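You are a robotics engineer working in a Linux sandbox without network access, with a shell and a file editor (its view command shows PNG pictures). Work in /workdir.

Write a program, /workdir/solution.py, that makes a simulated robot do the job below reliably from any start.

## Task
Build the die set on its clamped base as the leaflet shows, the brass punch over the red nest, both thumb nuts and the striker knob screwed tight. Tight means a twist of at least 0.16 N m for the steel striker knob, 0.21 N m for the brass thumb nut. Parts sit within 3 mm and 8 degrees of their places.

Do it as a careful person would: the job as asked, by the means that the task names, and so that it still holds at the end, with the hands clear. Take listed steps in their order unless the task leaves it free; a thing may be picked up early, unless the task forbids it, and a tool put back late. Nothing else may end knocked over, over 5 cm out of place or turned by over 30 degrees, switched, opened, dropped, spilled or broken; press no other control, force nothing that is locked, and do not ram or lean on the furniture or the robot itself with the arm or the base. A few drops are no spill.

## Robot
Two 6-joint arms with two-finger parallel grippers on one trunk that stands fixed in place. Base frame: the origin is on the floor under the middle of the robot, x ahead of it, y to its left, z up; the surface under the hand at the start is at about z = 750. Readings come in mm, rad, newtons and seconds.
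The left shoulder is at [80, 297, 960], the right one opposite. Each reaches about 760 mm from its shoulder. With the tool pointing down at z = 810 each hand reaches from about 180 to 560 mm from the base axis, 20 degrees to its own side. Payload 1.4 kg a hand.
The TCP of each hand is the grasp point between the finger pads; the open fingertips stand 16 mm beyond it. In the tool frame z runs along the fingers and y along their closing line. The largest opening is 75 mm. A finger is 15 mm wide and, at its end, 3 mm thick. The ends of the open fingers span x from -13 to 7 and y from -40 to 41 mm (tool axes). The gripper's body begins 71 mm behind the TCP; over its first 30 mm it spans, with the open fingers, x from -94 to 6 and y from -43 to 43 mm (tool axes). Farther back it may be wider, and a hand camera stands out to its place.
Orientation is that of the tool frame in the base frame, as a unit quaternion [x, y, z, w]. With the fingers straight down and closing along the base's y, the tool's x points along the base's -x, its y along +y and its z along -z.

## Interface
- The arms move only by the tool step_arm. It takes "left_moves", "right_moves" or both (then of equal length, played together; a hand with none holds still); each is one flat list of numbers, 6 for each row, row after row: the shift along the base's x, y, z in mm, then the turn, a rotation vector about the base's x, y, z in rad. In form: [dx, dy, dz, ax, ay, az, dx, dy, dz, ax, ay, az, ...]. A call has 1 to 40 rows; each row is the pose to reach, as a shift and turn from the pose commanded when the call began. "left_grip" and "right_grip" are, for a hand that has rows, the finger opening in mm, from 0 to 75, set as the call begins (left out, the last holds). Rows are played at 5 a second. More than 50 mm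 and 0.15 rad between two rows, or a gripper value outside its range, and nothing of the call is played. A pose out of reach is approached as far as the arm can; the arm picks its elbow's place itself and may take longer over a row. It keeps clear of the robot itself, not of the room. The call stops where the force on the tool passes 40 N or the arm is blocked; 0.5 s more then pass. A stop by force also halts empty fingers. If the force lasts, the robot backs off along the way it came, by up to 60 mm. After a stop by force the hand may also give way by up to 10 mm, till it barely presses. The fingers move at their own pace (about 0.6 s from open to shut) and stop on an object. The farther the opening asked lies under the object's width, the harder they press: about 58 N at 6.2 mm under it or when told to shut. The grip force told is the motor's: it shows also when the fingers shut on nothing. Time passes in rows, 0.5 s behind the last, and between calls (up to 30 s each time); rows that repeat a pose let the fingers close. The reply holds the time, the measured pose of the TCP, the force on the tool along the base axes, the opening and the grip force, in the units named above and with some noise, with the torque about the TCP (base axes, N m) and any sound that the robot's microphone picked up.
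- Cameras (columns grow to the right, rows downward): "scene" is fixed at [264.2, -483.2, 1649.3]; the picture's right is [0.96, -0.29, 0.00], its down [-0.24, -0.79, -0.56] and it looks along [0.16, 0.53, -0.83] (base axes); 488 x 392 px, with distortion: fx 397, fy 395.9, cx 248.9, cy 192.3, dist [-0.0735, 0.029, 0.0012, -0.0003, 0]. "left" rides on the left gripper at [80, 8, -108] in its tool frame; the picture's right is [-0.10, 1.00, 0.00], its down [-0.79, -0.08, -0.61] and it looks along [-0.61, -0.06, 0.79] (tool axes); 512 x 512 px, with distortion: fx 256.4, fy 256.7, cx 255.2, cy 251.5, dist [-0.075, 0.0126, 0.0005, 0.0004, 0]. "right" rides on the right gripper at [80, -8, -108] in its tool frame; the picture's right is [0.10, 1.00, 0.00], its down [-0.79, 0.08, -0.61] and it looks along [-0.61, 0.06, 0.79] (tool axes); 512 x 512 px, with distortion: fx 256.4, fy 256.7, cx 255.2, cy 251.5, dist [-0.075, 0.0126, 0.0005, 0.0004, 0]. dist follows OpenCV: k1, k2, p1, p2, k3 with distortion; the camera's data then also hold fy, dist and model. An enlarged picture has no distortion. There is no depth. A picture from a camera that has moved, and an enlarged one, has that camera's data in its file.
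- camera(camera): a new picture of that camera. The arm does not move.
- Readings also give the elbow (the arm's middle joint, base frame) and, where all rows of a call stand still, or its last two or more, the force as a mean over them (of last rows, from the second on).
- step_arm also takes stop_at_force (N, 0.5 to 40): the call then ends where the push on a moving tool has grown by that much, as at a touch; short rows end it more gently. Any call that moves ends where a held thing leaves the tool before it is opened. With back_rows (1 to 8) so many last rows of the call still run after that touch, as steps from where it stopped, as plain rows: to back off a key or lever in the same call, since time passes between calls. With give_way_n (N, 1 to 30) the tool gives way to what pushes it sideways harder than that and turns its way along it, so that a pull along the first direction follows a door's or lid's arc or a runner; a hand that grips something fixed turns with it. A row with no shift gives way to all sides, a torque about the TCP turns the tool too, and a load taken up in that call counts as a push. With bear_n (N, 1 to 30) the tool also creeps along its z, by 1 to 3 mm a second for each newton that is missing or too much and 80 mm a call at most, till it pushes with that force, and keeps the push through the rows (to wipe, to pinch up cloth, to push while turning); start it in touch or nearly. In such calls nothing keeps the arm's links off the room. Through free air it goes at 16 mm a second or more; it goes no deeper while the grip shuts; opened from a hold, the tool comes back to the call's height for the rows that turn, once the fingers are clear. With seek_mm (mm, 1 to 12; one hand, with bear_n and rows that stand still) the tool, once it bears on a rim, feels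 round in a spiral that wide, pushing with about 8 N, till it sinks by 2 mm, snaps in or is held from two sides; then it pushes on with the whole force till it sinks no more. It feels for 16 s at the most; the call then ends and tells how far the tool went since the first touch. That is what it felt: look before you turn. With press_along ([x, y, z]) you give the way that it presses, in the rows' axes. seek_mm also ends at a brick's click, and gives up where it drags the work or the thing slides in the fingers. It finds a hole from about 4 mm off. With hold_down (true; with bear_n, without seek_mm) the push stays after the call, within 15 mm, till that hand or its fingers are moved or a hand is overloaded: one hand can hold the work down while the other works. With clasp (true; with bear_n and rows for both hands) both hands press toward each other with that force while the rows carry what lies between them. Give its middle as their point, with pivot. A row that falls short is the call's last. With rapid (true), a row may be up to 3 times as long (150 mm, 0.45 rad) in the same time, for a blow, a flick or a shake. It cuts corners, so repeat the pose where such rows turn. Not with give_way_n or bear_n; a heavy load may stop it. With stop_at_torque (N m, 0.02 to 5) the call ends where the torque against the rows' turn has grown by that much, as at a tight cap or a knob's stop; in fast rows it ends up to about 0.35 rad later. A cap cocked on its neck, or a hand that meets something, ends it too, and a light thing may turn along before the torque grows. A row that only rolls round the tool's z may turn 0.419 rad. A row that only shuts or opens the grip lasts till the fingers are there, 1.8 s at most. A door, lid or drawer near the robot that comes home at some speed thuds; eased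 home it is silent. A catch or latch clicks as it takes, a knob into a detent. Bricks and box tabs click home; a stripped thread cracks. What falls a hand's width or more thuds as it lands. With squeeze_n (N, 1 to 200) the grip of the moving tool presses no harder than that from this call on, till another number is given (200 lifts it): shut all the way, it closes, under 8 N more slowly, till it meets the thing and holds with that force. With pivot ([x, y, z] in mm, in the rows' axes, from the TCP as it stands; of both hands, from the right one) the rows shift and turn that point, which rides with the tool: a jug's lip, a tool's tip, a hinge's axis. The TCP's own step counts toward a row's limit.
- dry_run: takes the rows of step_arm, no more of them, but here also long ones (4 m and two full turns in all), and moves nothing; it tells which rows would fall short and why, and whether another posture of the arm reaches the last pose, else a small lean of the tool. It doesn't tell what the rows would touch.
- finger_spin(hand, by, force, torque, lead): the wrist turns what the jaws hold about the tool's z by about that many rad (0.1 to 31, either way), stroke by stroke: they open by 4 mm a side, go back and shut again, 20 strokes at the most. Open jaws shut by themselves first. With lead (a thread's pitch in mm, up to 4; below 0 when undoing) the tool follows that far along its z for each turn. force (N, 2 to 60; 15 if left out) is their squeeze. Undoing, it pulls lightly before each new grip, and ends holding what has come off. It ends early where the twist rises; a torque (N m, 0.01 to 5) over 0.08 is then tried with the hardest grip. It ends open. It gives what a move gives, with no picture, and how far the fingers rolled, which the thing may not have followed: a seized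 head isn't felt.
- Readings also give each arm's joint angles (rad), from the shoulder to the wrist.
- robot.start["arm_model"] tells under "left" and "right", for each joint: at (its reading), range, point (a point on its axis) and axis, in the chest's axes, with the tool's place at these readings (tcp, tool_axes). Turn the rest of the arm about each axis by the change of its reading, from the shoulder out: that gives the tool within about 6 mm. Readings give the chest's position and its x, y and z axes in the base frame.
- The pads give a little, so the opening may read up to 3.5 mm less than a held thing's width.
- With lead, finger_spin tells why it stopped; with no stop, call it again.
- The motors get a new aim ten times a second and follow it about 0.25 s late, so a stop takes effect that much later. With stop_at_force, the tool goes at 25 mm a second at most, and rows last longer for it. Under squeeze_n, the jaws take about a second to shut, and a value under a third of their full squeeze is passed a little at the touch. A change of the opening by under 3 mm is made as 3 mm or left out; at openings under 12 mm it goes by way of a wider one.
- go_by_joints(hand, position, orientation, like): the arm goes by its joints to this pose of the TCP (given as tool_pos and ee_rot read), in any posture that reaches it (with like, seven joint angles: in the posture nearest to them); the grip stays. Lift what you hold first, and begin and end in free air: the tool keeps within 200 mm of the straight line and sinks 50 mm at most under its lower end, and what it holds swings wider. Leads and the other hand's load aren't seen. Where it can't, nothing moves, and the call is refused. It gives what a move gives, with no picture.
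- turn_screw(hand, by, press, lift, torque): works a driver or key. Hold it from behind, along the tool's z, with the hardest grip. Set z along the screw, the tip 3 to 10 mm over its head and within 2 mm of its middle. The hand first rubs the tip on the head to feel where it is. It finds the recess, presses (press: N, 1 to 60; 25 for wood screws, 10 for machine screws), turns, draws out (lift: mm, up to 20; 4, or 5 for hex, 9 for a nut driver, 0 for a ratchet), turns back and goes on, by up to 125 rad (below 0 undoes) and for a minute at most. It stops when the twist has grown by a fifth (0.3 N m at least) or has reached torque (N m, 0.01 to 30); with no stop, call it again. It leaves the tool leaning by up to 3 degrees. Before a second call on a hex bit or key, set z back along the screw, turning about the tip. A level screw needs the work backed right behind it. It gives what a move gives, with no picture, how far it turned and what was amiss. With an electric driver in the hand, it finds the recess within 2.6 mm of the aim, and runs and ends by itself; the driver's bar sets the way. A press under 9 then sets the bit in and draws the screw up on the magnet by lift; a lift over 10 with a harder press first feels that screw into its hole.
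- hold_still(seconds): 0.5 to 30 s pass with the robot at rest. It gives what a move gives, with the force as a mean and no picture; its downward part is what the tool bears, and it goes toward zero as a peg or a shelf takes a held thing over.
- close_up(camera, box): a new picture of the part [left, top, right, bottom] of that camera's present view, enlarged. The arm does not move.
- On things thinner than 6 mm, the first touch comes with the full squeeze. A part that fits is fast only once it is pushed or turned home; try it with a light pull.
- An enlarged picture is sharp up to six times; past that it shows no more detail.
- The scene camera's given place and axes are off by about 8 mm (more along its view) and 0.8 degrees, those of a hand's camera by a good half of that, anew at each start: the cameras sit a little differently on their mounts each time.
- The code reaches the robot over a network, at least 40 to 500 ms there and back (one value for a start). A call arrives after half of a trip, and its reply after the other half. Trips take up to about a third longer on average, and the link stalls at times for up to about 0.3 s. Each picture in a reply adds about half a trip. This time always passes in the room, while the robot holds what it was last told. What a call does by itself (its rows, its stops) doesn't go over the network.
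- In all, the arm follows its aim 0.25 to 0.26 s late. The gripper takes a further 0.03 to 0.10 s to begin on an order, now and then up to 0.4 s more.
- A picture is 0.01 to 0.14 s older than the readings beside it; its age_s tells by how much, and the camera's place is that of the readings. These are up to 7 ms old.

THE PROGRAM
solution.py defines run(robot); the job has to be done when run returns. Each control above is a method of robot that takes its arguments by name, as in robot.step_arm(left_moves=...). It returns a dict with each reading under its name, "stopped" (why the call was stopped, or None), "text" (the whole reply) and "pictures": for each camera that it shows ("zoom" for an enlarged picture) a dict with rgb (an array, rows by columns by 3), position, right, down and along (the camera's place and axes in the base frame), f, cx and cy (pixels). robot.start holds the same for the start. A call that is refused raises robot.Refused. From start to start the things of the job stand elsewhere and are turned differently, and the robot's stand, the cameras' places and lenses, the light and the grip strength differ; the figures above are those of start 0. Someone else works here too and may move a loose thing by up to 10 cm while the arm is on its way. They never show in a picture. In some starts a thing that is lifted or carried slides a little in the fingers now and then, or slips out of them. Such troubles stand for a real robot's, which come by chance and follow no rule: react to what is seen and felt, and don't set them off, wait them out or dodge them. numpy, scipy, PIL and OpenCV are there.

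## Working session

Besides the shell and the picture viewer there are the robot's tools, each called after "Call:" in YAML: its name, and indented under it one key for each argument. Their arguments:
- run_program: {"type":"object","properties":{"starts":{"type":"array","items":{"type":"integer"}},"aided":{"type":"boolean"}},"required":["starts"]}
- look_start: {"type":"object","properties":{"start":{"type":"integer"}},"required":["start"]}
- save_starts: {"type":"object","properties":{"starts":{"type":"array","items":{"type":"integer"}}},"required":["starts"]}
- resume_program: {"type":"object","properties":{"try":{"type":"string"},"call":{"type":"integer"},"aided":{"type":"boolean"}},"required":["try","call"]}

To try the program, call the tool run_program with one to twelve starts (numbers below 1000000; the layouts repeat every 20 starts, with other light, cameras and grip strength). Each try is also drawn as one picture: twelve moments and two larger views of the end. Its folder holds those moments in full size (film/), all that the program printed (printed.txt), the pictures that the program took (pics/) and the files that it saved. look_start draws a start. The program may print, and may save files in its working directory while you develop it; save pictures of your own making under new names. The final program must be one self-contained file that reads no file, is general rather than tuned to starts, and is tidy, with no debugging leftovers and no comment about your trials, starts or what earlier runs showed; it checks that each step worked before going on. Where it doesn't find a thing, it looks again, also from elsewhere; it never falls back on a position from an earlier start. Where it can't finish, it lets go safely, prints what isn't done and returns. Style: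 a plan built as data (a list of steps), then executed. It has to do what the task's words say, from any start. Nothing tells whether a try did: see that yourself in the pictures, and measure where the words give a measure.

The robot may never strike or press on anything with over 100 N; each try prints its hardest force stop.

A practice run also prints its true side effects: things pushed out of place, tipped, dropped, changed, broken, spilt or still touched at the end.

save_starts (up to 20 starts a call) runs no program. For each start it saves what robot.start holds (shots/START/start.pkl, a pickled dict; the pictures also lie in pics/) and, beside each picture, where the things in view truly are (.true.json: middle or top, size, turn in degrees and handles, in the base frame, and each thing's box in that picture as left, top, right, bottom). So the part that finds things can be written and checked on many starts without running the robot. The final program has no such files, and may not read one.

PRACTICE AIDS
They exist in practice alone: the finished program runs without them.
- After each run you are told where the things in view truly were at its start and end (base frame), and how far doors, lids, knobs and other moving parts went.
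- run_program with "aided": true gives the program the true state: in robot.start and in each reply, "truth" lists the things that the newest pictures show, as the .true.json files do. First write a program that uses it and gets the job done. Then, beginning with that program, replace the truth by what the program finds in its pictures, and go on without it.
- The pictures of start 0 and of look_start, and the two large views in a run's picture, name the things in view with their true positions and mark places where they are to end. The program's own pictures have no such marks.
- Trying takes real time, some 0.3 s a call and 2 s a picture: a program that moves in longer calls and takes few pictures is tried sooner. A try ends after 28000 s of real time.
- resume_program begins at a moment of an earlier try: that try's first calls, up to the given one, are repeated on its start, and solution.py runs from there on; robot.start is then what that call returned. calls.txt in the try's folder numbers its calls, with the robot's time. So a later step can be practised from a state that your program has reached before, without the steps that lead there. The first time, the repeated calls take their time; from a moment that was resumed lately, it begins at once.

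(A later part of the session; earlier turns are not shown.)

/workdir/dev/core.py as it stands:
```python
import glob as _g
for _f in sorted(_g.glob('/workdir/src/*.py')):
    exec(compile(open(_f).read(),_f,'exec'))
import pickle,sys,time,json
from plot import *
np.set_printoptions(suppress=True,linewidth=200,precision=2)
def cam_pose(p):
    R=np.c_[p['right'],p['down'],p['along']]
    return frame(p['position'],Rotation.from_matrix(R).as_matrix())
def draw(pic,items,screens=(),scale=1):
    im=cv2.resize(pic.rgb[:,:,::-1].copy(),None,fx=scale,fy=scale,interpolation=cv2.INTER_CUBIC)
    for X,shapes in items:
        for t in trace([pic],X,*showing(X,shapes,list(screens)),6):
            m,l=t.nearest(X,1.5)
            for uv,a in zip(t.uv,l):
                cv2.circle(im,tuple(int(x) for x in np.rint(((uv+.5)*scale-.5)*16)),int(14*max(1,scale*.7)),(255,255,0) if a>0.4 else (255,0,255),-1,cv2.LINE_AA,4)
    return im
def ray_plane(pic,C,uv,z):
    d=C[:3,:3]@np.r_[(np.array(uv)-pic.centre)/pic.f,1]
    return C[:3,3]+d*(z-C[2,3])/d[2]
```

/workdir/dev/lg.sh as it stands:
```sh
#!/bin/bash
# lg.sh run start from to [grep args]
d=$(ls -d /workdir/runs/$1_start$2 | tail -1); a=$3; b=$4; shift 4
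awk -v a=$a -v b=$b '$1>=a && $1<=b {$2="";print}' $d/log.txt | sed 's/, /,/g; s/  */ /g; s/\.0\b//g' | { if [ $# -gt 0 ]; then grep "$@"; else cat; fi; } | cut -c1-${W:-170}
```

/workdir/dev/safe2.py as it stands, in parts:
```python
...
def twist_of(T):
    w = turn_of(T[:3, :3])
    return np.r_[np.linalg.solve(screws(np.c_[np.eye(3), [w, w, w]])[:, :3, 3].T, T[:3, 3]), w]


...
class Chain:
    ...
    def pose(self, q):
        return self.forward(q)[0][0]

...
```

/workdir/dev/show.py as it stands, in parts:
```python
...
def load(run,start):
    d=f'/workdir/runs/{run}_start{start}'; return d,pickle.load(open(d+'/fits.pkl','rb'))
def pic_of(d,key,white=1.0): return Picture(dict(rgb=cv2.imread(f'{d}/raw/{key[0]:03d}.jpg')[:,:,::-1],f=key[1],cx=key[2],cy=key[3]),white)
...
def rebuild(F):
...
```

```bash
cd /workdir; grep -n "STEP 16" runs/034_start{219,221,239,212,215}/log.txt | cut -c1-100; W=130 dev/lg.sh 034 219 640 730
```

```text
runs/034_start219/log.txt:427: 632 1555.0 STEP 16 striker knob in the green plate cpu 40
runs/034_start221/log.txt:499: 736 1517.9 STEP 16 striker knob in the green plate cpu 62
runs/034_start239/log.txt:431: 644 1411.9 STEP 16 striker knob in the green plate cpu 41
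runs/034_start212/log.txt:418: 628 1294.2 STEP 16 striker knob in the green plate cpu 39
runs/034_start215/log.txt:436: 670 1381.9 STEP 16 striker knob in the green plate cpu 44
640 fit#167 l knob share 0.76 n 70 moved [-0.4,0.1,-0.2] [0,-0.1,0] r [162]
644 fit#168 l held knob share 0.63 n 56 moved [0.4,-0.3,-0] [-0.6,-1.5,-0] r [163]
644 picked 26.2 off [0.6,-0,0.4] [0.5,-0.9,-0.6]
650 fit#169 l held knob share 0.7 n 64 moved [-0.5,-0,-0.1] [-0.3,0.1,0] r [164,165]
650 fit#170 l green plate share 0.72 n 145 moved [-3.7,4.8,-0.6] [1,-0.2,0.9] r [164,165]
650 look miss [1.2,-4.7,22.3] lean 1.36 w 26.2
650 approach head 10 tilt 53 bank 1
653 fit#171 l held knob share 0.72 n 64 moved [-0.4,0.1,0.1] [-0.3,-0.3,-0] r [166,167]
653 fit#172 l green plate share 0.74 n 157 moved [0.8,0.3,0] [0.2,-0.1,0] r [166,167]
653 look miss [-1.2,-0.4,13] lean 0.34 w 26.2
657 aim 8 0 aside [-0,0] trim [-0.9,-0.3,-1.4] miss [-1.2,-0,10.1]
661 catch False miss [-0.9,-0.9,15.6] readings z [903,901.3,900.8,906.1,912.3] [([488,14,887],-8,1)]
664 fit#173 l held knob share 0.73 n 65 moved [-0.6,0.1,-0] [-0.1,-0,-0] r [168,169]
664 fit#174 l green plate share 0.73 n 156 moved [0.6,0.2,-0.5] [0.1,-0,-0.1] r [168,169]
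664 look miss [-1.5,-1.1,12.1] lean 0.28 w 26.2
667 aim 8 1 aside [-0,-0] trim [0,-0.3,-0.2] miss [0.3,0.4,9.5]
671 catch False miss [-0.7,-0.6,16.6] readings z [902.3,901.7,901.2,906,913.3] [([488,13,888],-7,1)]
674 fit#175 l held knob share 0.72 n 64 moved [-0.5,0.2,-0] [-0,0,-0] r [170,171]
674 fit#176 l green plate share 0.73 n 159 moved [0.2,0.2,-0.5] [0.1,-0,-0] r [170,171]
674 look miss [0.5,-0.7,13.4] lean 0.15 w 26.2
678 aim 8 2 aside [0.1,0] trim [-1.3,-1.5,-1.3] miss [1,0.8,10.5]
682 catch False miss [-2.2,-2,15.7] readings z [903.1,901.6,900.9,906,912.2] [([486,14,886],-7,1)]
685 fit#177 l held knob share 0.74 n 66 moved [-0.8,0.2,0] [0,-0,-0] r [172,173]
685 fit#178 l green plate share 0.75 n 159 moved [0.2,-0,-0.1] [0,-0,-0] r [172,173]
685 look miss [-1.7,-2.5,11.7] lean 0.31 w 26.2
689 aim 8 3 aside [-0.3,0.3] trim [-0.4,-0.3,-0.6] miss [0.7,-1,9.4]
693 catch False miss [-0.9,-0.4,16.6] readings z [902,901.6,901,906.2,913.2] [([489,14,888],-7,1)]
696 fit#179 l held knob share 0.73 n 65 moved [-0.6,0.2,0] [0,0,0] r [174,175]
696 fit#180 l green plate share 0.74 n 161 moved [-0.2,-0.2,-0.2] [0,0.1,-0] r [174,175]
696 look miss [-0.2,-0.3,12.8] lean 0.06 w 26.2
699 aim 8 4 aside [0.2,-0.9] trim [-1.3,-0.8,-1.5] miss [0.7,-1.1,10.5]
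703 catch False miss [-2.4,-2,14.7] readings z [903.1,901.3,900.5,905.9,911.2] [([486,14,885],-7,1)]
706 fit#181 l held knob share 0.75 n 67 moved [-0.7,0.2,-0] [0,0.1,0] r [176,177]
706 fit#182 l green plate share 0.74 n 158 moved [0.2,-0.1,-0.2] [0,-0,-0] r [176,177]
706 look miss [-0.4,-1.1,12.1] lean 0.3 w 26.2
710 aim 8 5 aside [0.1,1] trim [-1.5,-1.6,-2.2] miss [1.8,1.8,11]
714 catch False miss [-1.3,-0.9,15.2] readings z [903.6,901.6,900.6,905.9,911.7] [([488,14,886],-7,2)]
717 fit#183 l held knob share 0.73 n 66 moved [-0.7,0.2,-0] [0.1,0.2,0] r [178,179]
717 fit#184 l green plate share 0.73 n 156 moved [0.2,-0,-0.1] [0,0,-0.1] r [178,179]
717 look miss [-1,-2,12] lean 0.26 w 26.2
719 aim 8 6 aside [-0.5,-0.5] trim [-0.7,-1.8,-1.4] miss [-0.8,-0.6,10.6]
723 catch False miss [-2,-2.2,15.1] readings z [903.2,901.2,900.7,906.1,911.7] [([487,15,886],-7,1)]
726 fit#185 l held knob share 0.75 n 68 moved [-0.8,0.2,-0] [0,0,0] r [180,181]
726 fit#186 l green plate share 0.75 n 159 moved [0.1,-0,-0.3] [-0,0,-0] r [180,181]
726 look miss [0.6,-2.7,12.5] lean 0.15 w 26.2
730 aim 8 7 aside [0.8,-0.7] trim [-1.9,-1.4,-2.1] miss [2.2,0.2,10.9]
```

```bash
cd /workdir; W=130 dev/lg.sh 034 219 632 640;  W=130 dev/lg.sh 034 219 730 1290 "grip\|picked\|approach\|catch\|PRINT\|TRUTH" -e "zzz" 2>/dev/null | head -0; W=130 dev/lg.sh 034 219 770 1290 -E "grip|picked|approach|PRINT|TRUTH|catch True"; grep "catch" runs/034_start219/log.txt | awk '{print $1, $(NF-4), $(NF-3), $(NF-2)}' | tr '\n' ';'; python3 dev/show.py 034 219 400 166 167 168 171 172 173 174
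```

```text
632 fit#164 r second nut share 0.83 n 75 moved [0.3,-1.1,1] [0.1,0,0] r [159]
632 measured second nut [0.1,-0.2,0.9] True lean 0.09 [([484,-54,876],-117,0),([484,74,876],-77,0)]
632 STEP 16 striker knob in the green plate cpu 40
632 grip knob left head -93 tilt 55 bank 0 in part 54
637 fit#165 l punch block share 0.82 n 118 moved [2.8,-0.7,0.7] [0.3,0.3,-0.3] r [160]
638 fit#166 l knob share 0.82 n 85 moved [-0.4,0.1,0.4] [-0.1,-0.2,0] r [161]
640 fit#167 l knob share 0.76 n 70 moved [-0.4,0.1,-0.2] [0,-0.1,0] r [162]
776 PRINT striker knob in the green plate: the knob doesn't take its thread
781 approach head 11 tilt 54 bank 0
905 PRINT striker knob in the green plate: the knob doesn't take its thread
906 PRINT striker knob in the green plate: a pose is out of reach
910 approach head 11 tilt 55 bank 0
1036 PRINT striker knob in the green plate: the knob doesn't take its thread
1041 approach head 11 tilt 55 bank 0
1162 PRINT striker knob in the green plate: the knob doesn't take its thread
1163 PRINT striker knob in the green plate: a pose is out of reach
1167 approach head 12 tilt 56 bank 0
1270 catch True miss [0.3,-1.6,8.4] readings z [903.6,902.7,907,910.7,907.7] [([484,10,881],-4,0)]
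1271 TRUTH steel striker knob [484,10,881] -4 0
441 ([484.0, 74.0, 883.0],;548 ([484.0, 74.0, 876.0],;661 [([488.0, 14.0, 887.0],;671 [([488.0, 13.0, 888.0],;682 [([486.0, 14.0, 886.0],;693 [([489.0, 14.0, 888.0],;703 [([486.0, 14.0, 885.0],;714 [([488.0, 14.0, 886.0],;723 [([487.0, 15.0, 886.0],;734 [([487.0, 14.0, 887.0],;744 [([490.0, 13.0, 887.0],;754 [([486.0, 13.0, 886.0],;765 [([489.0, 14.0, 886.0],;776 [([489.0, 13.0, 888.0],;790 [([488.0, 13.0, 887.0],;800 [([489.0, 12.0, 888.0],;811 [([488.0, 13.0, 887.0],;820 [([488.0, 13.0, 888.0],;829 [([487.0, 13.0, 888.0],;840 [([488.0, 14.0, 884.0],;851 [([484.0, 15.0, 886.0],;861 [([486.0, 12.0, 886.0],;872 [([489.0, 15.0, 887.0],;883 [([486.0, 14.0, 888.0],;894 [([488.0, 14.0, 886.0],;905 [([488.0, 16.0, 886.0],;921 [([487.0, 13.0, 886.0],;932 [([486.0, 13.0, 887.0],;941 [([488.0, 14.0, 888.0],;952 [([487.0, 14.0, 886.0],;963 [([485.0, 14.0, 886.0],;974 [([487.0, 14.0, 887.0],;985 [([487.0, 12.0, 887.0],;996 [([486.0, 13.0, 886.0],;1005 [([489.0, 13.0, 888.0],;1016 [([485.0, 13.0, 888.0],;1025 [([489.0, 11.0, 886.0],;1036 [([487.0, 13.0, 888.0],;1050 [([489.0, 12.0, 889.0],;1061 [([488.0, 15.0, 888.0],;1072 [([485.0, 12.0, 886.0],;1083 [([488.0, 12.0, 888.0],;1093 [([486.0, 11.0, 889.0],;1102 [([488.0, 12.0, 888.0],;1112 [([487.0, 13.0, 887.0],;1121 [([486.0, 10.0, 888.0],;1131 [([490.0, 13.0, 887.0],;1142 [([485.0, 12.0, 886.0],;1151 [([488.0, 11.0, 888.0],;1162 [([487.0, 13.0, 887.0],;1178 [([485.0, 12.0, 887.0],;1189 [([485.0, 14.0, 885.0],;1200 [([485.0, 12.0, 887.0],;1210 [([487.0, 13.0, 889.0],;1219 [([486.0, 12.0, 888.0],;1229 [([488.0, 12.0, 887.0],;1240 [([485.0, 12.0, 887.0],;1250 [([486.0, 10.0, 889.0],;1260 [([489.0, 12.0, 889.0],;1270 [([484.0, 10.0, 881.0],;
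```

View /workdir/tmp/m.png

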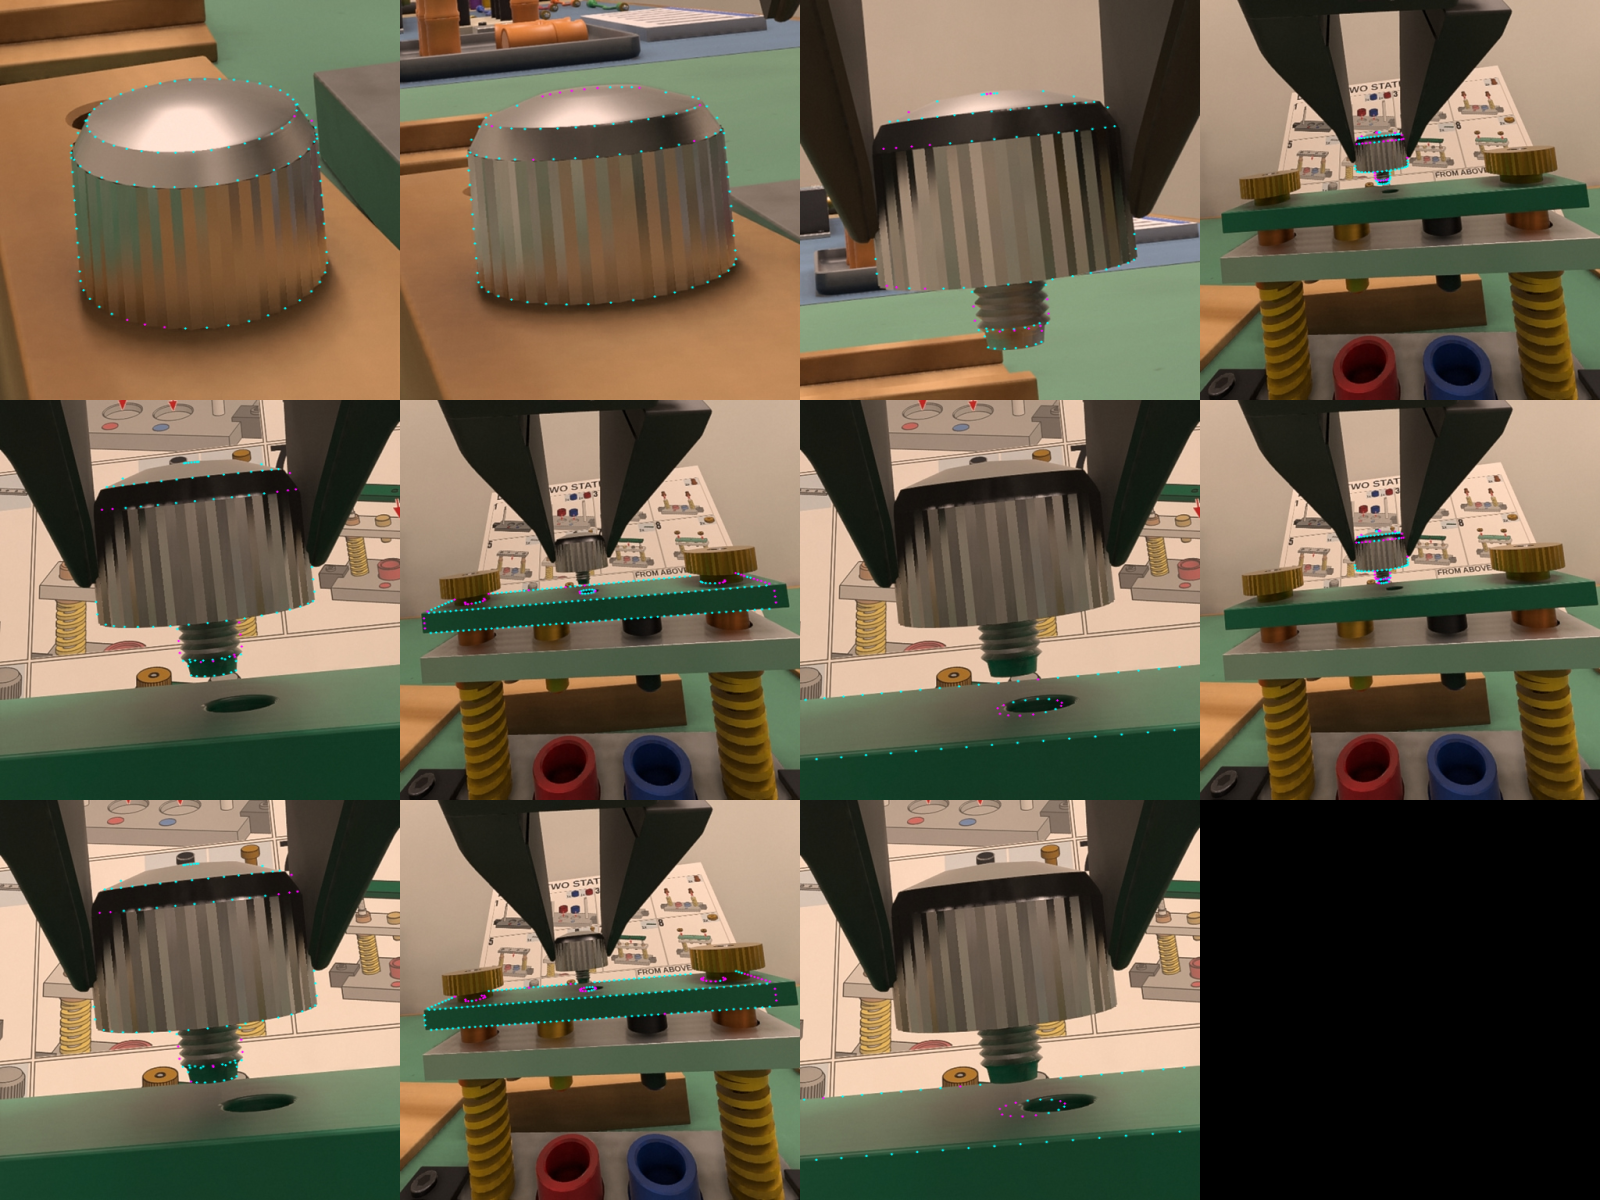

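```bash
cd /workdir; W=130 dev/lg.sh 034 221 736 785 | grep -v "look miss"; grep "catch" runs/034_start221/log.txt | awk '{print $(NF-4), $(NF-3), $(NF-2)}' | tr -d '([],' | sed 's/\.0//g'| tr '\n' ';'; echo;  W=130 dev/lg.sh 034 239 644 685 | grep -v "look miss"; grep "catch" runs/034_start239/log.txt | awk '{print $(NF-4), $(NF-3), $(NF-2)}' | tr -d '([],' | sed 's/\.0//g'| tr '\n' ';'; grep -h "grip knob" runs/03[24]_start*/log.txt | cut -c12-80
```

```text
736 fit#192 r second nut share 0.86 n 74 moved [0.8,-1.5,1.2] [0.2,-0,0] r [189]
736 measured second nut [0.2,-0.3,1] True lean 0.27 [([484,-54,876],-95,0),([484,74,876],-100,0)]
736 STEP 16 striker knob in the green plate cpu 62
736 grip knob left head -82 tilt 45 bank 0 in part 45
740 fit#193 l punch block share 0.85 n 159 moved [4.5,-3.1,0.9] [-0,-0.4,-0.5] r [190]
741 fit#194 l knob share 0.83 n 87 moved [-0.2,-0,0.3] [-0.1,-0.2,-0] r [191]
743 fit#195 l knob share 0.82 n 83 moved [-0.2,0.2,0.5] [0.1,-0.1,0] r [192]
747 fit#196 l held knob share 0.79 n 76 moved [-0.5,0,0.2] [-0.1,-1.2,-0] r [193]
747 picked 26.8 off [1,0.1,0.8] [0.3,-0.9,-0]
752 fit#197 l held knob share 0.78 n 75 moved [-0.7,0,0.1] [-0,0.1,0] r [194,195]
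752 fit#198 l green plate share 0.65 n 130 moved [-7.3,5.3,-2.8] [1.1,0.6,0.9] r [194,195]
752 approach head 10 tilt 43 bank 0
755 fit#199 l held knob share 0.79 n 76 moved [-0.9,0.1,0.2] [0,0.1,-0] r [196,197]
755 fit#200 l green plate share 0.7 n 135 moved [-0.7,0.9,-0.1] [0.2,0.1,0.2] r [196,197]
759 aim 8 0 aside [-0,0] trim [-1,-1.7,-1.6] miss [0.4,1.6,10]
763 catch False miss [-1.2,-1.5,16.8] readings z [899.8,898.8,898.4,900.7,907.9] [([486,15,887],-19,1)]
766 fit#201 l held knob share 0.82 n 79 moved [-1,-0,0.2] [-0,0.1,0] r [198,199]
766 fit#202 l green plate share 0.7 n 138 moved [0.8,0.3,-0.1] [0.2,-0,-0.1] r [198,199]
770 aim 8 1 aside [-0,-0] trim [0.5,-1,-1.6] miss [1.3,1.3,10.3]
774 catch False miss [-0.1,-1.6,15.7] readings z [900.1,899.1,898.5,900.7,906.9] [([486,14,886],-19,1)]
777 fit#203 l held knob share 0.79 n 77 moved [-1.2,0.1,0.2] [0,0,-0] r [200,201]
777 fit#204 l green plate share 0.67 n 134 moved [0.4,0.3,-0.5] [0.1,0,-0] r [200,201]
780 aim 8 2 aside [0.1,0] trim [0.5,-0.8,-1.9] miss [0.5,0.5,10.7]
784 catch False miss [-0.3,-1.7,14.8] readings z [900.2,898.8,898.5,900.6,905.8] [([486,13,885],-19,1)]
484 74 883;484 74 876;486 15 887;486 14 886;486 13 885;487 13 887;486 14 886;486 14 886;486 14 885;486 11 886;490 14 887;485 13 887;488 13 886;485 16 885;485 17 885;484 16 884;487 14 887;486 14 885;485 14 886;487 14 886;486 15 887;487 14 887;490 15 887;484 15 885;488 13 887;486 17 886;484 10 881;
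644 fit#167 r second nut share 0.88 n 76 moved [0.5,-1.1,1.9] [-0,-0,0] r [164]
644 measured second nut [0.1,-0.2,1.6] True lean 0.12 [([484,-54,876],-123,0),([484,74,876],-66,0)]
644 STEP 16 striker knob in the green plate cpu 41
644 grip knob left head -93 tilt 55 bank 0 in part 54
648 fit#168 l punch block share 0.81 n 152 moved [3.6,-0.9,0.6] [0.1,0.1,-0.4] r [165]
649 fit#169 l knob share 0.82 n 84 moved [-0.5,0.3,0.4] [-0,-0.2,0] r [166]
651 fit#170 l knob share 0.77 n 66 moved [-0.1,-0.7,-0.2] [-0.1,-0.1,-0] r [167]
655 fit#171 l held knob share 0.66 n 58 moved [-0.1,0.2,-0.2] [-0.5,-1.4,-0] r [168]
655 picked 26.2 off [-2.1,0.3,0.3] [0.4,-1.5,-0.1]
661 fit#172 l held knob share 0.71 n 62 moved [-0.9,0.2,0.1] [-0.2,-0.1,0] r [169,170]
661 fit#173 l green plate share 0.67 n 139 moved [-2.3,3.5,-0.6] [1,0.1,0.5] r [169,170]
661 approach head 10 tilt 52 bank 0
664 fit#174 l held knob share 0.73 n 64 moved [-0.9,0.3,0] [-0.1,-0.1,0] r [171,172]
664 fit#175 l green plate share 0.67 n 144 moved [-0.6,1.4,0.1] [0,-0,0.2] r [171,172]
668 aim 8 0 aside [-0,0] trim [0.6,-0.6,-0.4] miss [-0.9,0.7,10.6]
672 catch False miss [-0.1,-0.9,16.3] readings z [900.8,899.1,898.7,903.3,910.6] [([486,13,887],-8,2)]
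675 fit#176 l held knob share 0.73 n 64 moved [-1,0.2,0] [-0,0,0] r [173,174]
675 fit#177 l green plate share 0.73 n 156 moved [-0.2,0.4,-0.3] [0.1,0,0.1] r [173,174]
678 aim 8 1 aside [-0,-0] trim [1,-0.1,-0.1] miss [0,0.1,9.8]
682 catch False miss [-0.2,-0.4,15.9] readings z [899.9,899.1,898.5,903.5,910] [([486,12,887],-8,1)]
685 fit#178 l held knob share 0.71 n 62 moved [-1.3,0.1,-0] [-0.1,0.2,0] r [175,176]
685 fit#179 l green plate share 0.72 n 156 moved [0.1,0.3,-0.3] [0,0,-0] r [175,176]
484 74 883;484 74 876;486 13 887;486 12 887;486 12 886;487 13 888;485 12 887;488 12 887;485 14 887;486 11 887;489 15 886;485 14 887;488 12 888;488 13 886;487 12 889;486 12 887;487 12 888;488 13 889;486 12 888;488 13 886;486 12 888;487 11 888;488 12 888;485 12 888;488 13 886;486 15 888;485 13 886;487 12 888;486 13 887;487 12 888;485 13 886;487 12 887;486 14 889;486 12 888;489 12 888;484 13 888;489 12 888;488 14 889;486 15 887;486 13 887;485 13 887;485 14 887;486 11 889;488 11 888;487 13 888;486 13 888;488 13 887;485 11 888;487 11 888;487 14 889;487 12 889;487 14 888;487 13 886;486 13 887;484 14 886;485 13 886;485 12 888;484 11 886;488 14 887;484 12 888;487 12 887;486 13 888;486 13 888;487 13 888;486 11 887;484 14 885;484 13 887;486 12 886;485 12 887;485 11 887;487 12 887;484 10 881;  grip knob right head 56 tilt 39 bank 0 in part 40
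  grip knob left head -61 tilt 39 bank 0 in part 39
  grip knob left head -37 tilt 40 bank 0 in part 40
  grip knob right head 34 tilt 40 bank 0 in part 40
  grip knob left head -50 tilt 45 bank 0 in part 45
  grip knob left head -56 tilt 45 bank 0 in part 45
  grip knob left head -35 tilt 40 bank 0 in part 40
  grip knob left head -93 tilt 55 bank 0 in part 54
  grip knob left head -82 tilt 45 bank 0 in part 45
  grip knob left head -39 tilt 20 bank 0 in part 19
  grip knob left head -32 tilt 30 bank 0 in part 30
  grip knob right head 44 tilt 39 bank 0 in part 40
  grip knob left head -93 tilt 55 bank 0 in part 54
```

```bash
cd /workdir; cat dev/dbg.py; cat dev/core.py; sed -n 1,140p src/a_geometry.py
```

```text
"""development hooks: log every fit and move, keep the pictures, keep the state after each step"""
import core,pickle,os,cv2,numpy as np,sys,traceback
from core import *
LOGF=None; TRIED=[]; STRAY=[]; FITS=[]; NOW=[0]; TRUTH={}; REP=[]; JOB=[None]; BASECALL=[0]; PICS=[True]; SEEN={}
def log(*a):
    global LOGF
    if LOGF is None: LOGF=open('log.txt','w')
    print('%4d %6.1f'%(BASECALL[0]+len(REP),NOW[0]),*[np.round(x,1).tolist() if isinstance(x,np.ndarray) else round(x,2) if isinstance(x,float) else x for x in a],file=LOGF,flush=True)
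def true(name):
    key={'knob':'knob','silver plate':'silver','green plate':'green back'}.get(name,name.replace('first ','').replace('second ',''))
    return [(t['centre'],t['yaw'],t['tilt']) for t in TRUTH.get('now',[]) if key in t['name']]
class Spy:
    def __init__(s,r): s._r=r; s.start=r.start; s.Refused=r.Refused; s._note(r.start)
    def _note(s,rep):
        NOW[0]=rep.get('t',NOW[0])
        if rep.get('truth'):
            TRUTH['now']=rep['truth']; held=[a.held.name.split()[-1] for a in JOB[0].arms if a.held] if JOB[0] else []
            for t in rep['truth']:
                L=SEEN.setdefault(t['name'],[]); c=np.array(t['centre'])
                if any(h in t['name'] for h in held) or any(k in t['name'] for k in ('weight','collar')): continue
                if not any(norm(c-x)<3.5 for x in L):
                    if len(L)>=(2 if any(k in t['name'] for k in ('nut','bush','spring')) else 1): log('   TRUTH',t['name'],t['centre'],t['yaw'],t['tilt'])
                    L.append(c)
    def __getattr__(s,n):
        f=getattr(s._r,n)
        def g(**k):
            rep=f(**k)
            REP.append((n,k,{a:b for a,b in rep.items() if a!='pictures'})); s._note(rep)
            extra=[l for l in rep['text'].split('\n') if l and not l.startswith(('t:','left','right','chest','stop'))]
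            if n!='close_up' and (rep.get('stopped') or extra): log('   !!',n,(rep.get('stopped') or '')[:70],extra)
            return rep
        return g
_fit=core.fit
def fit_spy(pictures,X,shapes,doubt,screens=()):
    f=_fit(pictures,X,shapes,doubt,screens)
    if sys._getframe(1).f_code.co_name=='refit': TRIED.append(f); return f
    L=sys._getframe(1).f_locals; th=L.get('thing') or L.get('part'); name=th.name if th else 'fingers'
    d=inv(X)@f.pose; k=len(FITS); arm=L.get('arm'); by=sys._getframe(1).f_code.co_name
    log('   fit#%d'%k,arm.side[0],'held' if by=='see_held' else '',name,'share',float(f.share),'n',int(f.count),'moved',d[:3,3],np.degrees(turn_of(d[:3,:3])),'r',[p.key[0] for p in pictures])
    FITS.append(dict(name=name,X0=X,X=f.pose,doubt0=doubt,doubt=f.doubt,share=f.share,count=f.count,call=len(REP),side=arm.side,q=arm.q.copy(),offsets=arm.offsets.copy(),mount=arm.mount.copy(),width=arm.width,held=arm.held.name if arm.held else None,grip=arm.grip,pics=[p.key for p in pictures],by=by,
        poses={t.name:(t.pose,t.on and t.on.name) for t in JOB[0].scene.standing()},camera=arm.camera(),white=arm.white))
    return f
core.fit=fit_spy
_P=core.Picture.__init__; NP=[0]; LASTPIC=[None]
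def pinit(s,data,white=1.0):
    _P(s,data,white); k=NP[0]; NP[0]+=1; s.key=LASTPIC[0]=(k,s.f,*s.centre)
    if PICS[0]: os.makedirs('raw',exist_ok=True); cv2.imwrite('raw/%03d.jpg'%k,data['rgb'][:,:,::-1],[cv2.IMWRITE_JPEG_QUALITY,97,cv2.IMWRITE_JPEG_SAMPLING_FACTOR,0x111111])
core.Picture.__init__=pinit
def wrap_fn(owner,name,after):
    f=getattr(owner,name)
    def g(*a,**k):
        r=f(*a,**k); after(r,*a,**k); return r
    setattr(owner,name,g)
def attitude(R):
    x=-R[:3,0]+R[:3,2]; return 'head',int(np.degrees(np.arctan2(x[1],x[0]))),'tilt',int(np.degrees(np.arccos(-R[2,2]))),'bank',int(np.degrees(np.arcsin(R[2,1])))
wrap_fn(core.Way,'down',lambda r,w,up: log('  down',float(up),r,'miss',w.miss(),'F',w.arm.force))
wrap_fn(core.Way,'aim',lambda r,w,gate,n: log('  aim',gate,n,'aside',w.aside[:2],'trim',w.trim,'miss',w.miss()))
wrap_fn(core.Way,'catch',lambda r,w: log('  catch',r,'miss',w.miss(),'readings z',[R[2][w.arm.side+'_tool_pos'][2] for R in REP[-5:] if R[0]=='step_arm'],true(w.arm.held.name)))
wrap_fn(core.Way,'look',lambda r,w,up: log('  look miss',w.miss(),'lean',float(lean_of(inv(w.onto.pose)@w.arm.tool()@w.arm.grip)),'w',w.arm.width))
for _n in ('plan_grip','plan_any_grip'): wrap_fn(core,_n,lambda r,job,part,*a: r and log(' grip',part.name,r[0].side,*attitude(part.pose@r[1]),'in part',int(np.degrees(np.arctan2(r[1][2,0]*-1,-r[1][2,2]))%360)))
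wrap_fn(core,'pick',lambda r,job,arm,part,G,op: log(' picked',arm.width,'off',(arm.grip@G)[:3,3],np.degrees(turn_of((arm.grip@G)[:3,:3]))))
wrap_fn(core,'approach',lambda w,*a: log(' approach',*attitude(w.arm.tool())))
wrap_fn(core,'stands_right',lambda r,job,arm,part,seat,up=0: log(' measured',part.name,(inv(job.scene[seat.onto].pose)@part.pose)[:3,3]-core.seat_pose(job,seat)[:3,3]-UP*up,r,'lean',float(lean_of(part.pose)),true(part.name)))
wrap_fn(core,'swing_round',lambda r,arm,axis,pose,a,b,rate,*x,**k: 'stop_at_torque' in k and log('  stroke',arm.side[0],int(a),int(b),rate,r,*attitude(arm.tool()),'M',REP[-1][2][arm.side+'_moment'][2],'F',arm.force,'w',arm.width,'h',float(sys._getframe(2).f_locals['height']) if 'height' in sys._getframe(2).f_locals else '',true(sys._getframe(2).f_locals['part'].name) if 'part' in sys._getframe(2).f_locals else ''))
def state(arm):
    return dict(side=arm.side,q=arm.q.copy(),mount=arm.mount.copy(),width=arm.width,held=None,grip=None,camera=arm.camera(),white=arm.white,poses={t.name:(t.pose,t.on and t.on.name) for t in JOB[0].scene.standing()})
def made_out(r,S,arm,part,place):
    C=arm.camera(); L=sorted(TRIED[-5:],key=core.worth)[::-1]; TRIED.clear(); k=len(FITS); f=L[0]
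    rival=[g for g in L if g.pose[:3,2]@f.pose[:3,2]<.9][:1]
    log('   out#%d'%k,arm.side[0],part.name,r is not None,'at',place.round(),'->',apply(C@f.pose,part.middle).round(),*['axis %s %.2f/%d'%((C@g.pose)[:3,2].round(2).tolist(),g.share,core.worth(g)) for g in [f]+rival],'r',LASTPIC[0][0])
    FITS.append(dict(state(arm),name=part.name,X0=f.pose,X=f.pose,share=f.share,count=f.count,pics=[LASTPIC[0]],by='make_out',place=place,truth=true(part.name)))
wrap_fn(core.Scene,'make_out',made_out)
_strays=core.Scene.strays
def strays(S,arm,part,view):
    out=list(_strays(S,arm,part,view)); log('   strays#%d'%len(FITS),part.name,[p.round().tolist() for p in out],'r',view.key[0],true(part.name))
    FITS.append(dict(state(arm),name=part.name,pics=[view.key],by='strays',truth=true(part.name))); return out
core.Scene.strays=strays
wrap_fn(core,'plan_meeting',lambda r,job,giver,*a: log(' meeting: giver',giver.side,(r[0]@inv(giver.grip))[:3,2],'taker',(r[0]@r[1])[:3,2],*attitude(r[1])))
wrap_fn(core,'hand_over',lambda arm,*a: log(' handed',arm.width,*attitude(inv(arm.grip))))
wrap_fn(core,'set_down',lambda r,job,arm: log(' set down',arm.tool()[:3,3]))
DROP={}
_slide=core.Arm.slide
def slide(arm,goal,speed=60.0,**k):
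    """practice: let a part fall on its way up"""
    if arm.held is not None and speed==120 and DROP.get(arm.held.name):
        s=DROP[arm.held.name].pop(0); _slide(arm,between(arm.tool(),goal,s),speed); log('DROP',arm.held.name,arm.tool()[:3,3])
        arm.set_fingers(arm.width+8); arm.set_fingers(0); arm.width=min(arm.width,1); arm.follow(np.array([arm.q]*2))
    return _slide(arm,goal,speed,**k)
core.Arm.slide=slide
core.print=lambda *a: log('PRINT',*a)
KEEP=('offsets','band','way','command','unsure','mount','grip','q','width','force','white','knows_mount','stopped')
def keep(job,i):
    S=job.scene
    st=dict(arms={a.side:dict({k:getattr(a,k) for k in KEEP},held=a.held.name if a.held else None,chain=a.chain.__dict__) for a in S.arms},
            poses={t.name:(t.pose,t.on and t.on.name,t.seat) for t in S.things.values()},spread=S.spread,calls=BASECALL[0]+len(REP),red=job.red_side)
    os.makedirs('st',exist_ok=True); pickle.dump(st,open('st/%02d.pkl'%i,'wb'))
def restore(job,fn):
    st=pickle.load(open(fn,'rb')); S=job.scene; T=S.things
    for a in S.arms:
        d=dict(st['arms'][a.side]); h=d.pop('held'); a.chain.__dict__.update(d.pop('chain')); a.__dict__.update(d); a.held=T.get(h)
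    for n,(p,on,seat) in st['poses'].items(): T[n].pose=p; T[n].on=T.get(on); T[n].seat=seat
    S.last_view={a:(a.q,a.held.mass if a.held else 0) for a in S.arms}
    S.spread=st['spread']; BASECALL[0]=st['calls']; job.red_side=st['red']
def run(robot,resume=None,last=99,call=None,plan=None):
    """resume: (run folder, index of the step to begin with)"""
    if resume: robot.start={**pickle.load(open('/workdir/shots/%d/start.pkl'%(int(resume[0].split('start')[1])%20),'rb')),**robot.start}
    robot=Spy(robot); _init,_carry,_plan=core.Job.__init__,core.carry_out,core.PLAN; plan=plan or _plan
    def init(job,r):
        _init(job,r); JOB[0]=job
        if resume: restore(job,'/workdir/runs/%s/st/%02d.pkl'%resume)
        if call:
            R=pickle.load(open('/workdir/runs/%s/rep.pkl'%resume[0],'rb')); first=int(open('/workdir/runs/%s/log.txt'%resume[0]).readline().split()[0])
            for n,k,rep in R[BASECALL[0]-first:call-first]:
                for a in job.arms:
                    if a.side+'_moves' in k:
                        row=np.array(k[a.side+'_moves'][-6:]); a.command=frame(a.command[:3,3]+row[:3],turn(row[3:])@a.command[:3,:3]); a.read(rep)
            BASECALL[0]=call
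    def carry(job,step):
        i=([s.words for s in plan]+[step.words]).index(step.words); keep(job,i); log('STEP',i,step.words,'cpu',int(time.process_time())); return _carry(job,step)
    core.Job.__init__,core.carry_out,core.PLAN=init,carry,plan[resume[1] if resume else 0:last+1]
    try: core.run(robot)
    except Exception: log('CRASH',traceback.format_exc()); raise
    finally:
        core.Job.__init__,core.carry_out,core.PLAN=_init,_carry,_plan
        pickle.dump(FITS,open('fits.pkl','wb')); pickle.dump(REP,open('rep.pkl','wb'))
import glob as _g
for _f in sorted(_g.glob('/workdir/src/*.py')):
    exec(compile(open(_f).read(),_f,'exec'))
import pickle,sys,time,json
from plot import *
np.set_printoptions(suppress=True,linewidth=200,precision=2)
def cam_pose(p):
    R=np.c_[p['right'],p['down'],p['along']]
    return frame(p['position'],Rotation.from_matrix(R).as_matrix())
def draw(pic,items,screens=(),scale=1):
    im=cv2.resize(pic.rgb[:,:,::-1].copy(),None,fx=scale,fy=scale,interpolation=cv2.INTER_CUBIC)
    for X,shapes in items:
        for t in trace([pic],X,*showing(X,shapes,list(screens)),6):
            m,l=t.nearest(X,1.5)
            for uv,a in zip(t.uv,l):
                cv2.circle(im,tuple(int(x) for x in np.rint(((uv+.5)*scale-.5)*16)),int(14*max(1,scale*.7)),(255,255,0) if a>0.4 else (255,0,255),-1,cv2.LINE_AA,4)
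    return im
def ray_plane(pic,C,uv,z):
    d=C[:3,:3]@np.r_[(np.array(uv)-pic.centre)/pic.f,1]
    return C[:3,3]+d*(z-C[2,3])/d[2]
"""Builds the die set on its clamped base.

The hand cameras find each thing by fitting its edges. A Kalman filter keeps the things' poses
together with the arms' joint offsets. The job is the list PLAN at the end of the file.
"""
import functools
import itertools
from collections import namedtuple

import cv2
import numpy as np
from scipy.spatial import ConvexHull
from scipy.spatial.transform import Rotation

# ---------------------------------------------------------------- frames

UP = np.array([0.0, 0.0, 1.0])
norm = np.linalg.norm


def unit(v):
    return np.asarray(v, float) / max(norm(v), 1e-9)


def turn(vector):
    return Rotation.from_rotvec(np.asarray(vector, float)).as_matrix()


def turn_of(R):
    return Rotation.from_matrix(R).as_rotvec()


def frame(p=(0, 0, 0), R=None):
    T = np.eye(4)
    T[:3, 3] = p
    if R is not None:
        T[:3, :3] = R
    return T


def flat(x, y, z, yaw=0.0):
    """An upright frame; yaw in degrees."""
    return frame((x, y, z), turn(UP * np.radians(yaw)))


def inv(T):
    return frame(-T[:3, :3].T @ T[:3, 3], T[:3, :3].T)


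def apply(T, P):
    return np.asarray(P, float) @ T[:3, :3].T + T[:3, 3]


def about(point, vector):
    """The motion that turns by a rotation vector about a point."""
    R = turn(vector)
    return frame(point - R @ point, R)


def shifted(T, d):
    return frame(T[:3, 3] + d, T[:3, :3])


def between(A, B, s):
    w = turn_of(B[:3, :3] @ A[:3, :3].T)
    return frame(A[:3, 3] + s * (B[:3, 3] - A[:3, 3]), turn(s * w) @ A[:3, :3])


def gap(A, B):
    """Distance in mm and angle in degrees between two frames."""
    return norm(A[:3, 3] - B[:3, 3]), np.degrees(norm(turn_of(A[:3, :3] @ B[:3, :3].T)))


def yaw_of(T):
    return np.degrees(np.arctan2(T[1, 0], T[0, 0]))


def lean_of(T):
    return np.degrees(np.arccos(np.clip(T[2, 2], -1, 1)))


def wrap(degrees, period=360.0):
    return (degrees + period / 2) % period - period / 2


def swing(a, b):
    """The least rotation vector that takes direction a to direction b."""
    c = np.cross(a, b)
    return unit(c) * np.arctan2(norm(c), np.dot(a, b))


def tool_axes(heading, tilt, bank=0.0):
    """Tool pointing down, its camera looking toward `heading`, the fingers tilted that way."""
    return Rotation.from_euler("ZXY", [heading, bank, -tilt], degrees=True).as_matrix() @ np.diag([-1.0, 1, -1])


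def carry(T):
    """The matrix that takes twists from a frame to its parent."""
    R = T[:3, :3]
    return np.block([[R, np.cross(T[:3, 3], R.T).T], [np.zeros((3, 3)), R]])


def screws(twists):
    """The motions that twists (rows: shift, then turn) lead to."""
    v, w = np.atleast_2d(twists)[:, :3], np.atleast_2d(twists)[:, 3:]
    angle = np.maximum(norm(w, axis=1, keepdims=True), 1e-4)
    across = np.cross(w, v)
    T = np.tile(np.eye(4), (len(v), 1, 1))
    T[:, :3, :3] = turn(w)
    T[:, :3, 3] = v + across * (1 - np.cos(angle)) / angle ** 2
    T[:, :3, 3] += np.cross(w, across) * (angle - np.sin(angle)) / angle ** 3
    return T


def moved(X, twist):
    return screws(twist)[0] @ X


def twist_of(T):
    w = turn_of(T[:3, :3])
    return np.r_[np.linalg.solve(screws(np.c_[np.eye(3), [w, w, w]])[:, :3, 3].T, T[:3, 3]), w]


def modes(T, shift, angle):
    """Doubt about a frame: twists (columns) for shifts in mm and turns in degrees along its axes."""
    return carry(T) * np.r_[np.broadcast_to(shift, 3), np.radians(np.broadcast_to(angle, 3))]


# ---------------------------------------------------------------- shapes


class Solid:
    """A convex body given by its corners."""

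    def __init__(self, corners):
        self.corners = np.asarray(corners, float)
        planes = ConvexHull(self.corners).equations
        self.planes = planes[np.unique(planes.round(4), axis=0, return_index=True)[1]]
        self.half = np.ptp(self.corners, axis=0) / 2
        self.middle = self.corners.min(0) + self.half
```

```bash
cd /workdir/dev; ls -d ../runs/03[0-4]* | tr '\n' ' '; cat > t50.py <<'E'
from show import *
import glob
k=float(sys.argv[1]); starts=sys.argv[2:]
out=[]
for s in starts:
    d,FS=load('034',s); prev={}
    for i,F in enumerate(FS):
        if F.get('by')!='sight' or F['share']<0.45: continue
        u=np.linalg.lstsq(F['doubt0'],twist_of(F['X']@inv(F['X0'])),rcond=None)[0]
        jump=norm(F['q']-prev.get(F['side'],F['q'])); prev[F['side']]=F['q']
        if jump<0.3 and norm(u)<2.5: continue
        shapes,screens=rebuild(F); pics=[pic_of(d,p) for p in F['pics']]
        a=fit(pics,F['X0'],shapes,F['doubt0'],screens)
        b=fit(pics,F['X0'],shapes,F['doubt0']*k,screens)
        e=(inv(a.pose)@b.pose)[:3,3]
        u2=np.linalg.lstsq(F['doubt0'],twist_of(b.pose@inv(F['X0'])),rcond=None)[0]
        out.append((s,i,F['name'],norm(u),norm(u2),jump,a.count,b.count,e))
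        if norm(e)>1.5: print(s,i,F['side'][0],F['name'],'held' if F['held'] else '','u %.1f->%.1f jump %.1f n %d->%d share %.2f->%.2f'%(norm(u),norm(u2),jump,a.count,b.count,a.share,b.share),e.round(1),flush=True)
U=np.array([o[4] for o in out]); print(len(out),np.percentile(U,[25,50,75,90,95,99]))
E
(timeout 560 python3 t50.py 3 219 221 212 213 215 216 > ../tmp/a.txt &  timeout 560 python3 t50.py 3 239 214 217 218 224 235 > ../tmp/b.txt; wait); cat ../tmp/a.txt ../tmp/b.txt | cut -c1-120 | awk '!($1==219&&$2>190)&&!($1==239&&$2>190)&&!($1==221&&$2>215)'
```

```text
../runs/030_start31 ../runs/031_start0 ../runs/032_start200 ../runs/032_start201 ../runs/032_start202 ../runs/032_start203 ../runs/032_start204 ../runs/032_start205 ../runs/032_start206 ../runs/032_start207 ../runs/032_start208 ../runs/032_start209 ../runs/032_start210 ../runs/032_start211 ../runs/033_start201 ../runs/033_start204 ../runs/034_start212 ../runs/034_start213 ../runs/034_start214 ../runs/034_start215 ../runs/034_start216 ../runs/034_start217 ../runs/034_start218 ../runs/034_start219 ../runs/034_start221 ../runs/034_start224 ../runs/034_start235 ../runs/034_start239 219 170 l green plate held u 3.0->4.7 jump 2.9 n 146->155 share 0.73->0.77 [ 1.5  2.6 -0.8]
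221 77 l base held u 3.2->5.4 jump 0.0 n 172->177 share 0.53->0.54 [-0.6 -0.5  1.4]
221 198 l green plate held u 4.2->6.5 jump 2.3 n 130->139 share 0.65->0.73 [ 1.2  3.3 -1.6]
212 7 l plate rest  u 3.1->4.6 jump 0.0 n 156->262 share 0.45->0.83 [10.3 -1.   0.9]
212 171 r green plate held u 2.7->9.9 jump 0.1 n 114->125 share 0.60->0.68 [-1.8  3.6 -2. ]
213 184 l green plate held u 2.1->5.4 jump 1.8 n 131->144 share 0.62->0.71 [ 1.8  4.1 -2.6]
215 53 l base held u 2.3->5.4 jump 1.6 n 115->105 share 0.74->0.64 [ 1.8  1.5 -3.2]
215 173 r green plate held u 1.9->7.1 jump 1.2 n 135->137 share 0.67->0.71 [-1.2  3.3 -2. ]
216 95 r base held u 5.0->7.6 jump 0.1 n 89->128 share 0.47->0.70 [-0.7 -0.8  1.8]
399 [1.62 2.47 3.55 4.56 5.4  7.1 ]
239 57 l base held u 1.3->8.7 jump 1.1 n 161->155 share 0.64->0.60 [ 1.2  1.3 -2.9]
239 173 l green plate held u 2.5->4.9 jump 2.9 n 140->148 share 0.67->0.72 [ 1.6  3.3 -0.9]
214 6 l punch block  u 4.4->4.8 jump 0.0 n 34->36 share 0.91->0.93 [ 1.3  0.8 -1.5]
214 55 l base held u 2.6->7.9 jump 0.1 n 138->148 share 0.70->0.75 [ 0.8  0.2 -1.6]
217 4 l plate rest  u 3.3->4.8 jump 0.5 n 148->245 share 0.47->0.85 [12.1 -1.9  1.7]
217 55 l base held u 2.0->7.4 jump 1.5 n 164->156 share 0.77->0.69 [ 1.5  1.5 -3.3]
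217 189 l green plate held u 1.0->3.4 jump 1.0 n 160->165 share 0.72->0.74 [ 0.5  1.9 -1.5]
218 9 l plate rest  u 3.5->5.1 jump 0.0 n 291->425 share 0.51->0.74 [12.   0.  -0.1]
218 97 r base held u 3.2->4.5 jump 0.0 n 135->143 share 0.64->0.69 [-1.5 -0.4 -0.9]
224 10 l plate rest  u 2.8->4.3 jump 0.0 n 336->518 share 0.50->0.77 [12.1 -0.  -0. ]
224 129 r base held u 2.0->7.4 jump 0.4 n 99->105 share 0.70->0.72 [-2.2 -0.2  0.8]
224 179 l green plate held u 1.8->4.5 jump 1.2 n 122->136 share 0.70->0.79 [-0.6  4.3 -3.2]
235 55 l base held u 2.5->5.7 jump 1.5 n 133->134 share 0.81->0.78 [ 1.7  1.4 -2.9]
235 169 r green plate held u 3.2->6.2 jump 1.4 n 138->140 share 0.69->0.74 [-2.3 -0.1  0.1]
382 [1.74 2.5  3.53 4.5  5.25 7.45]
```

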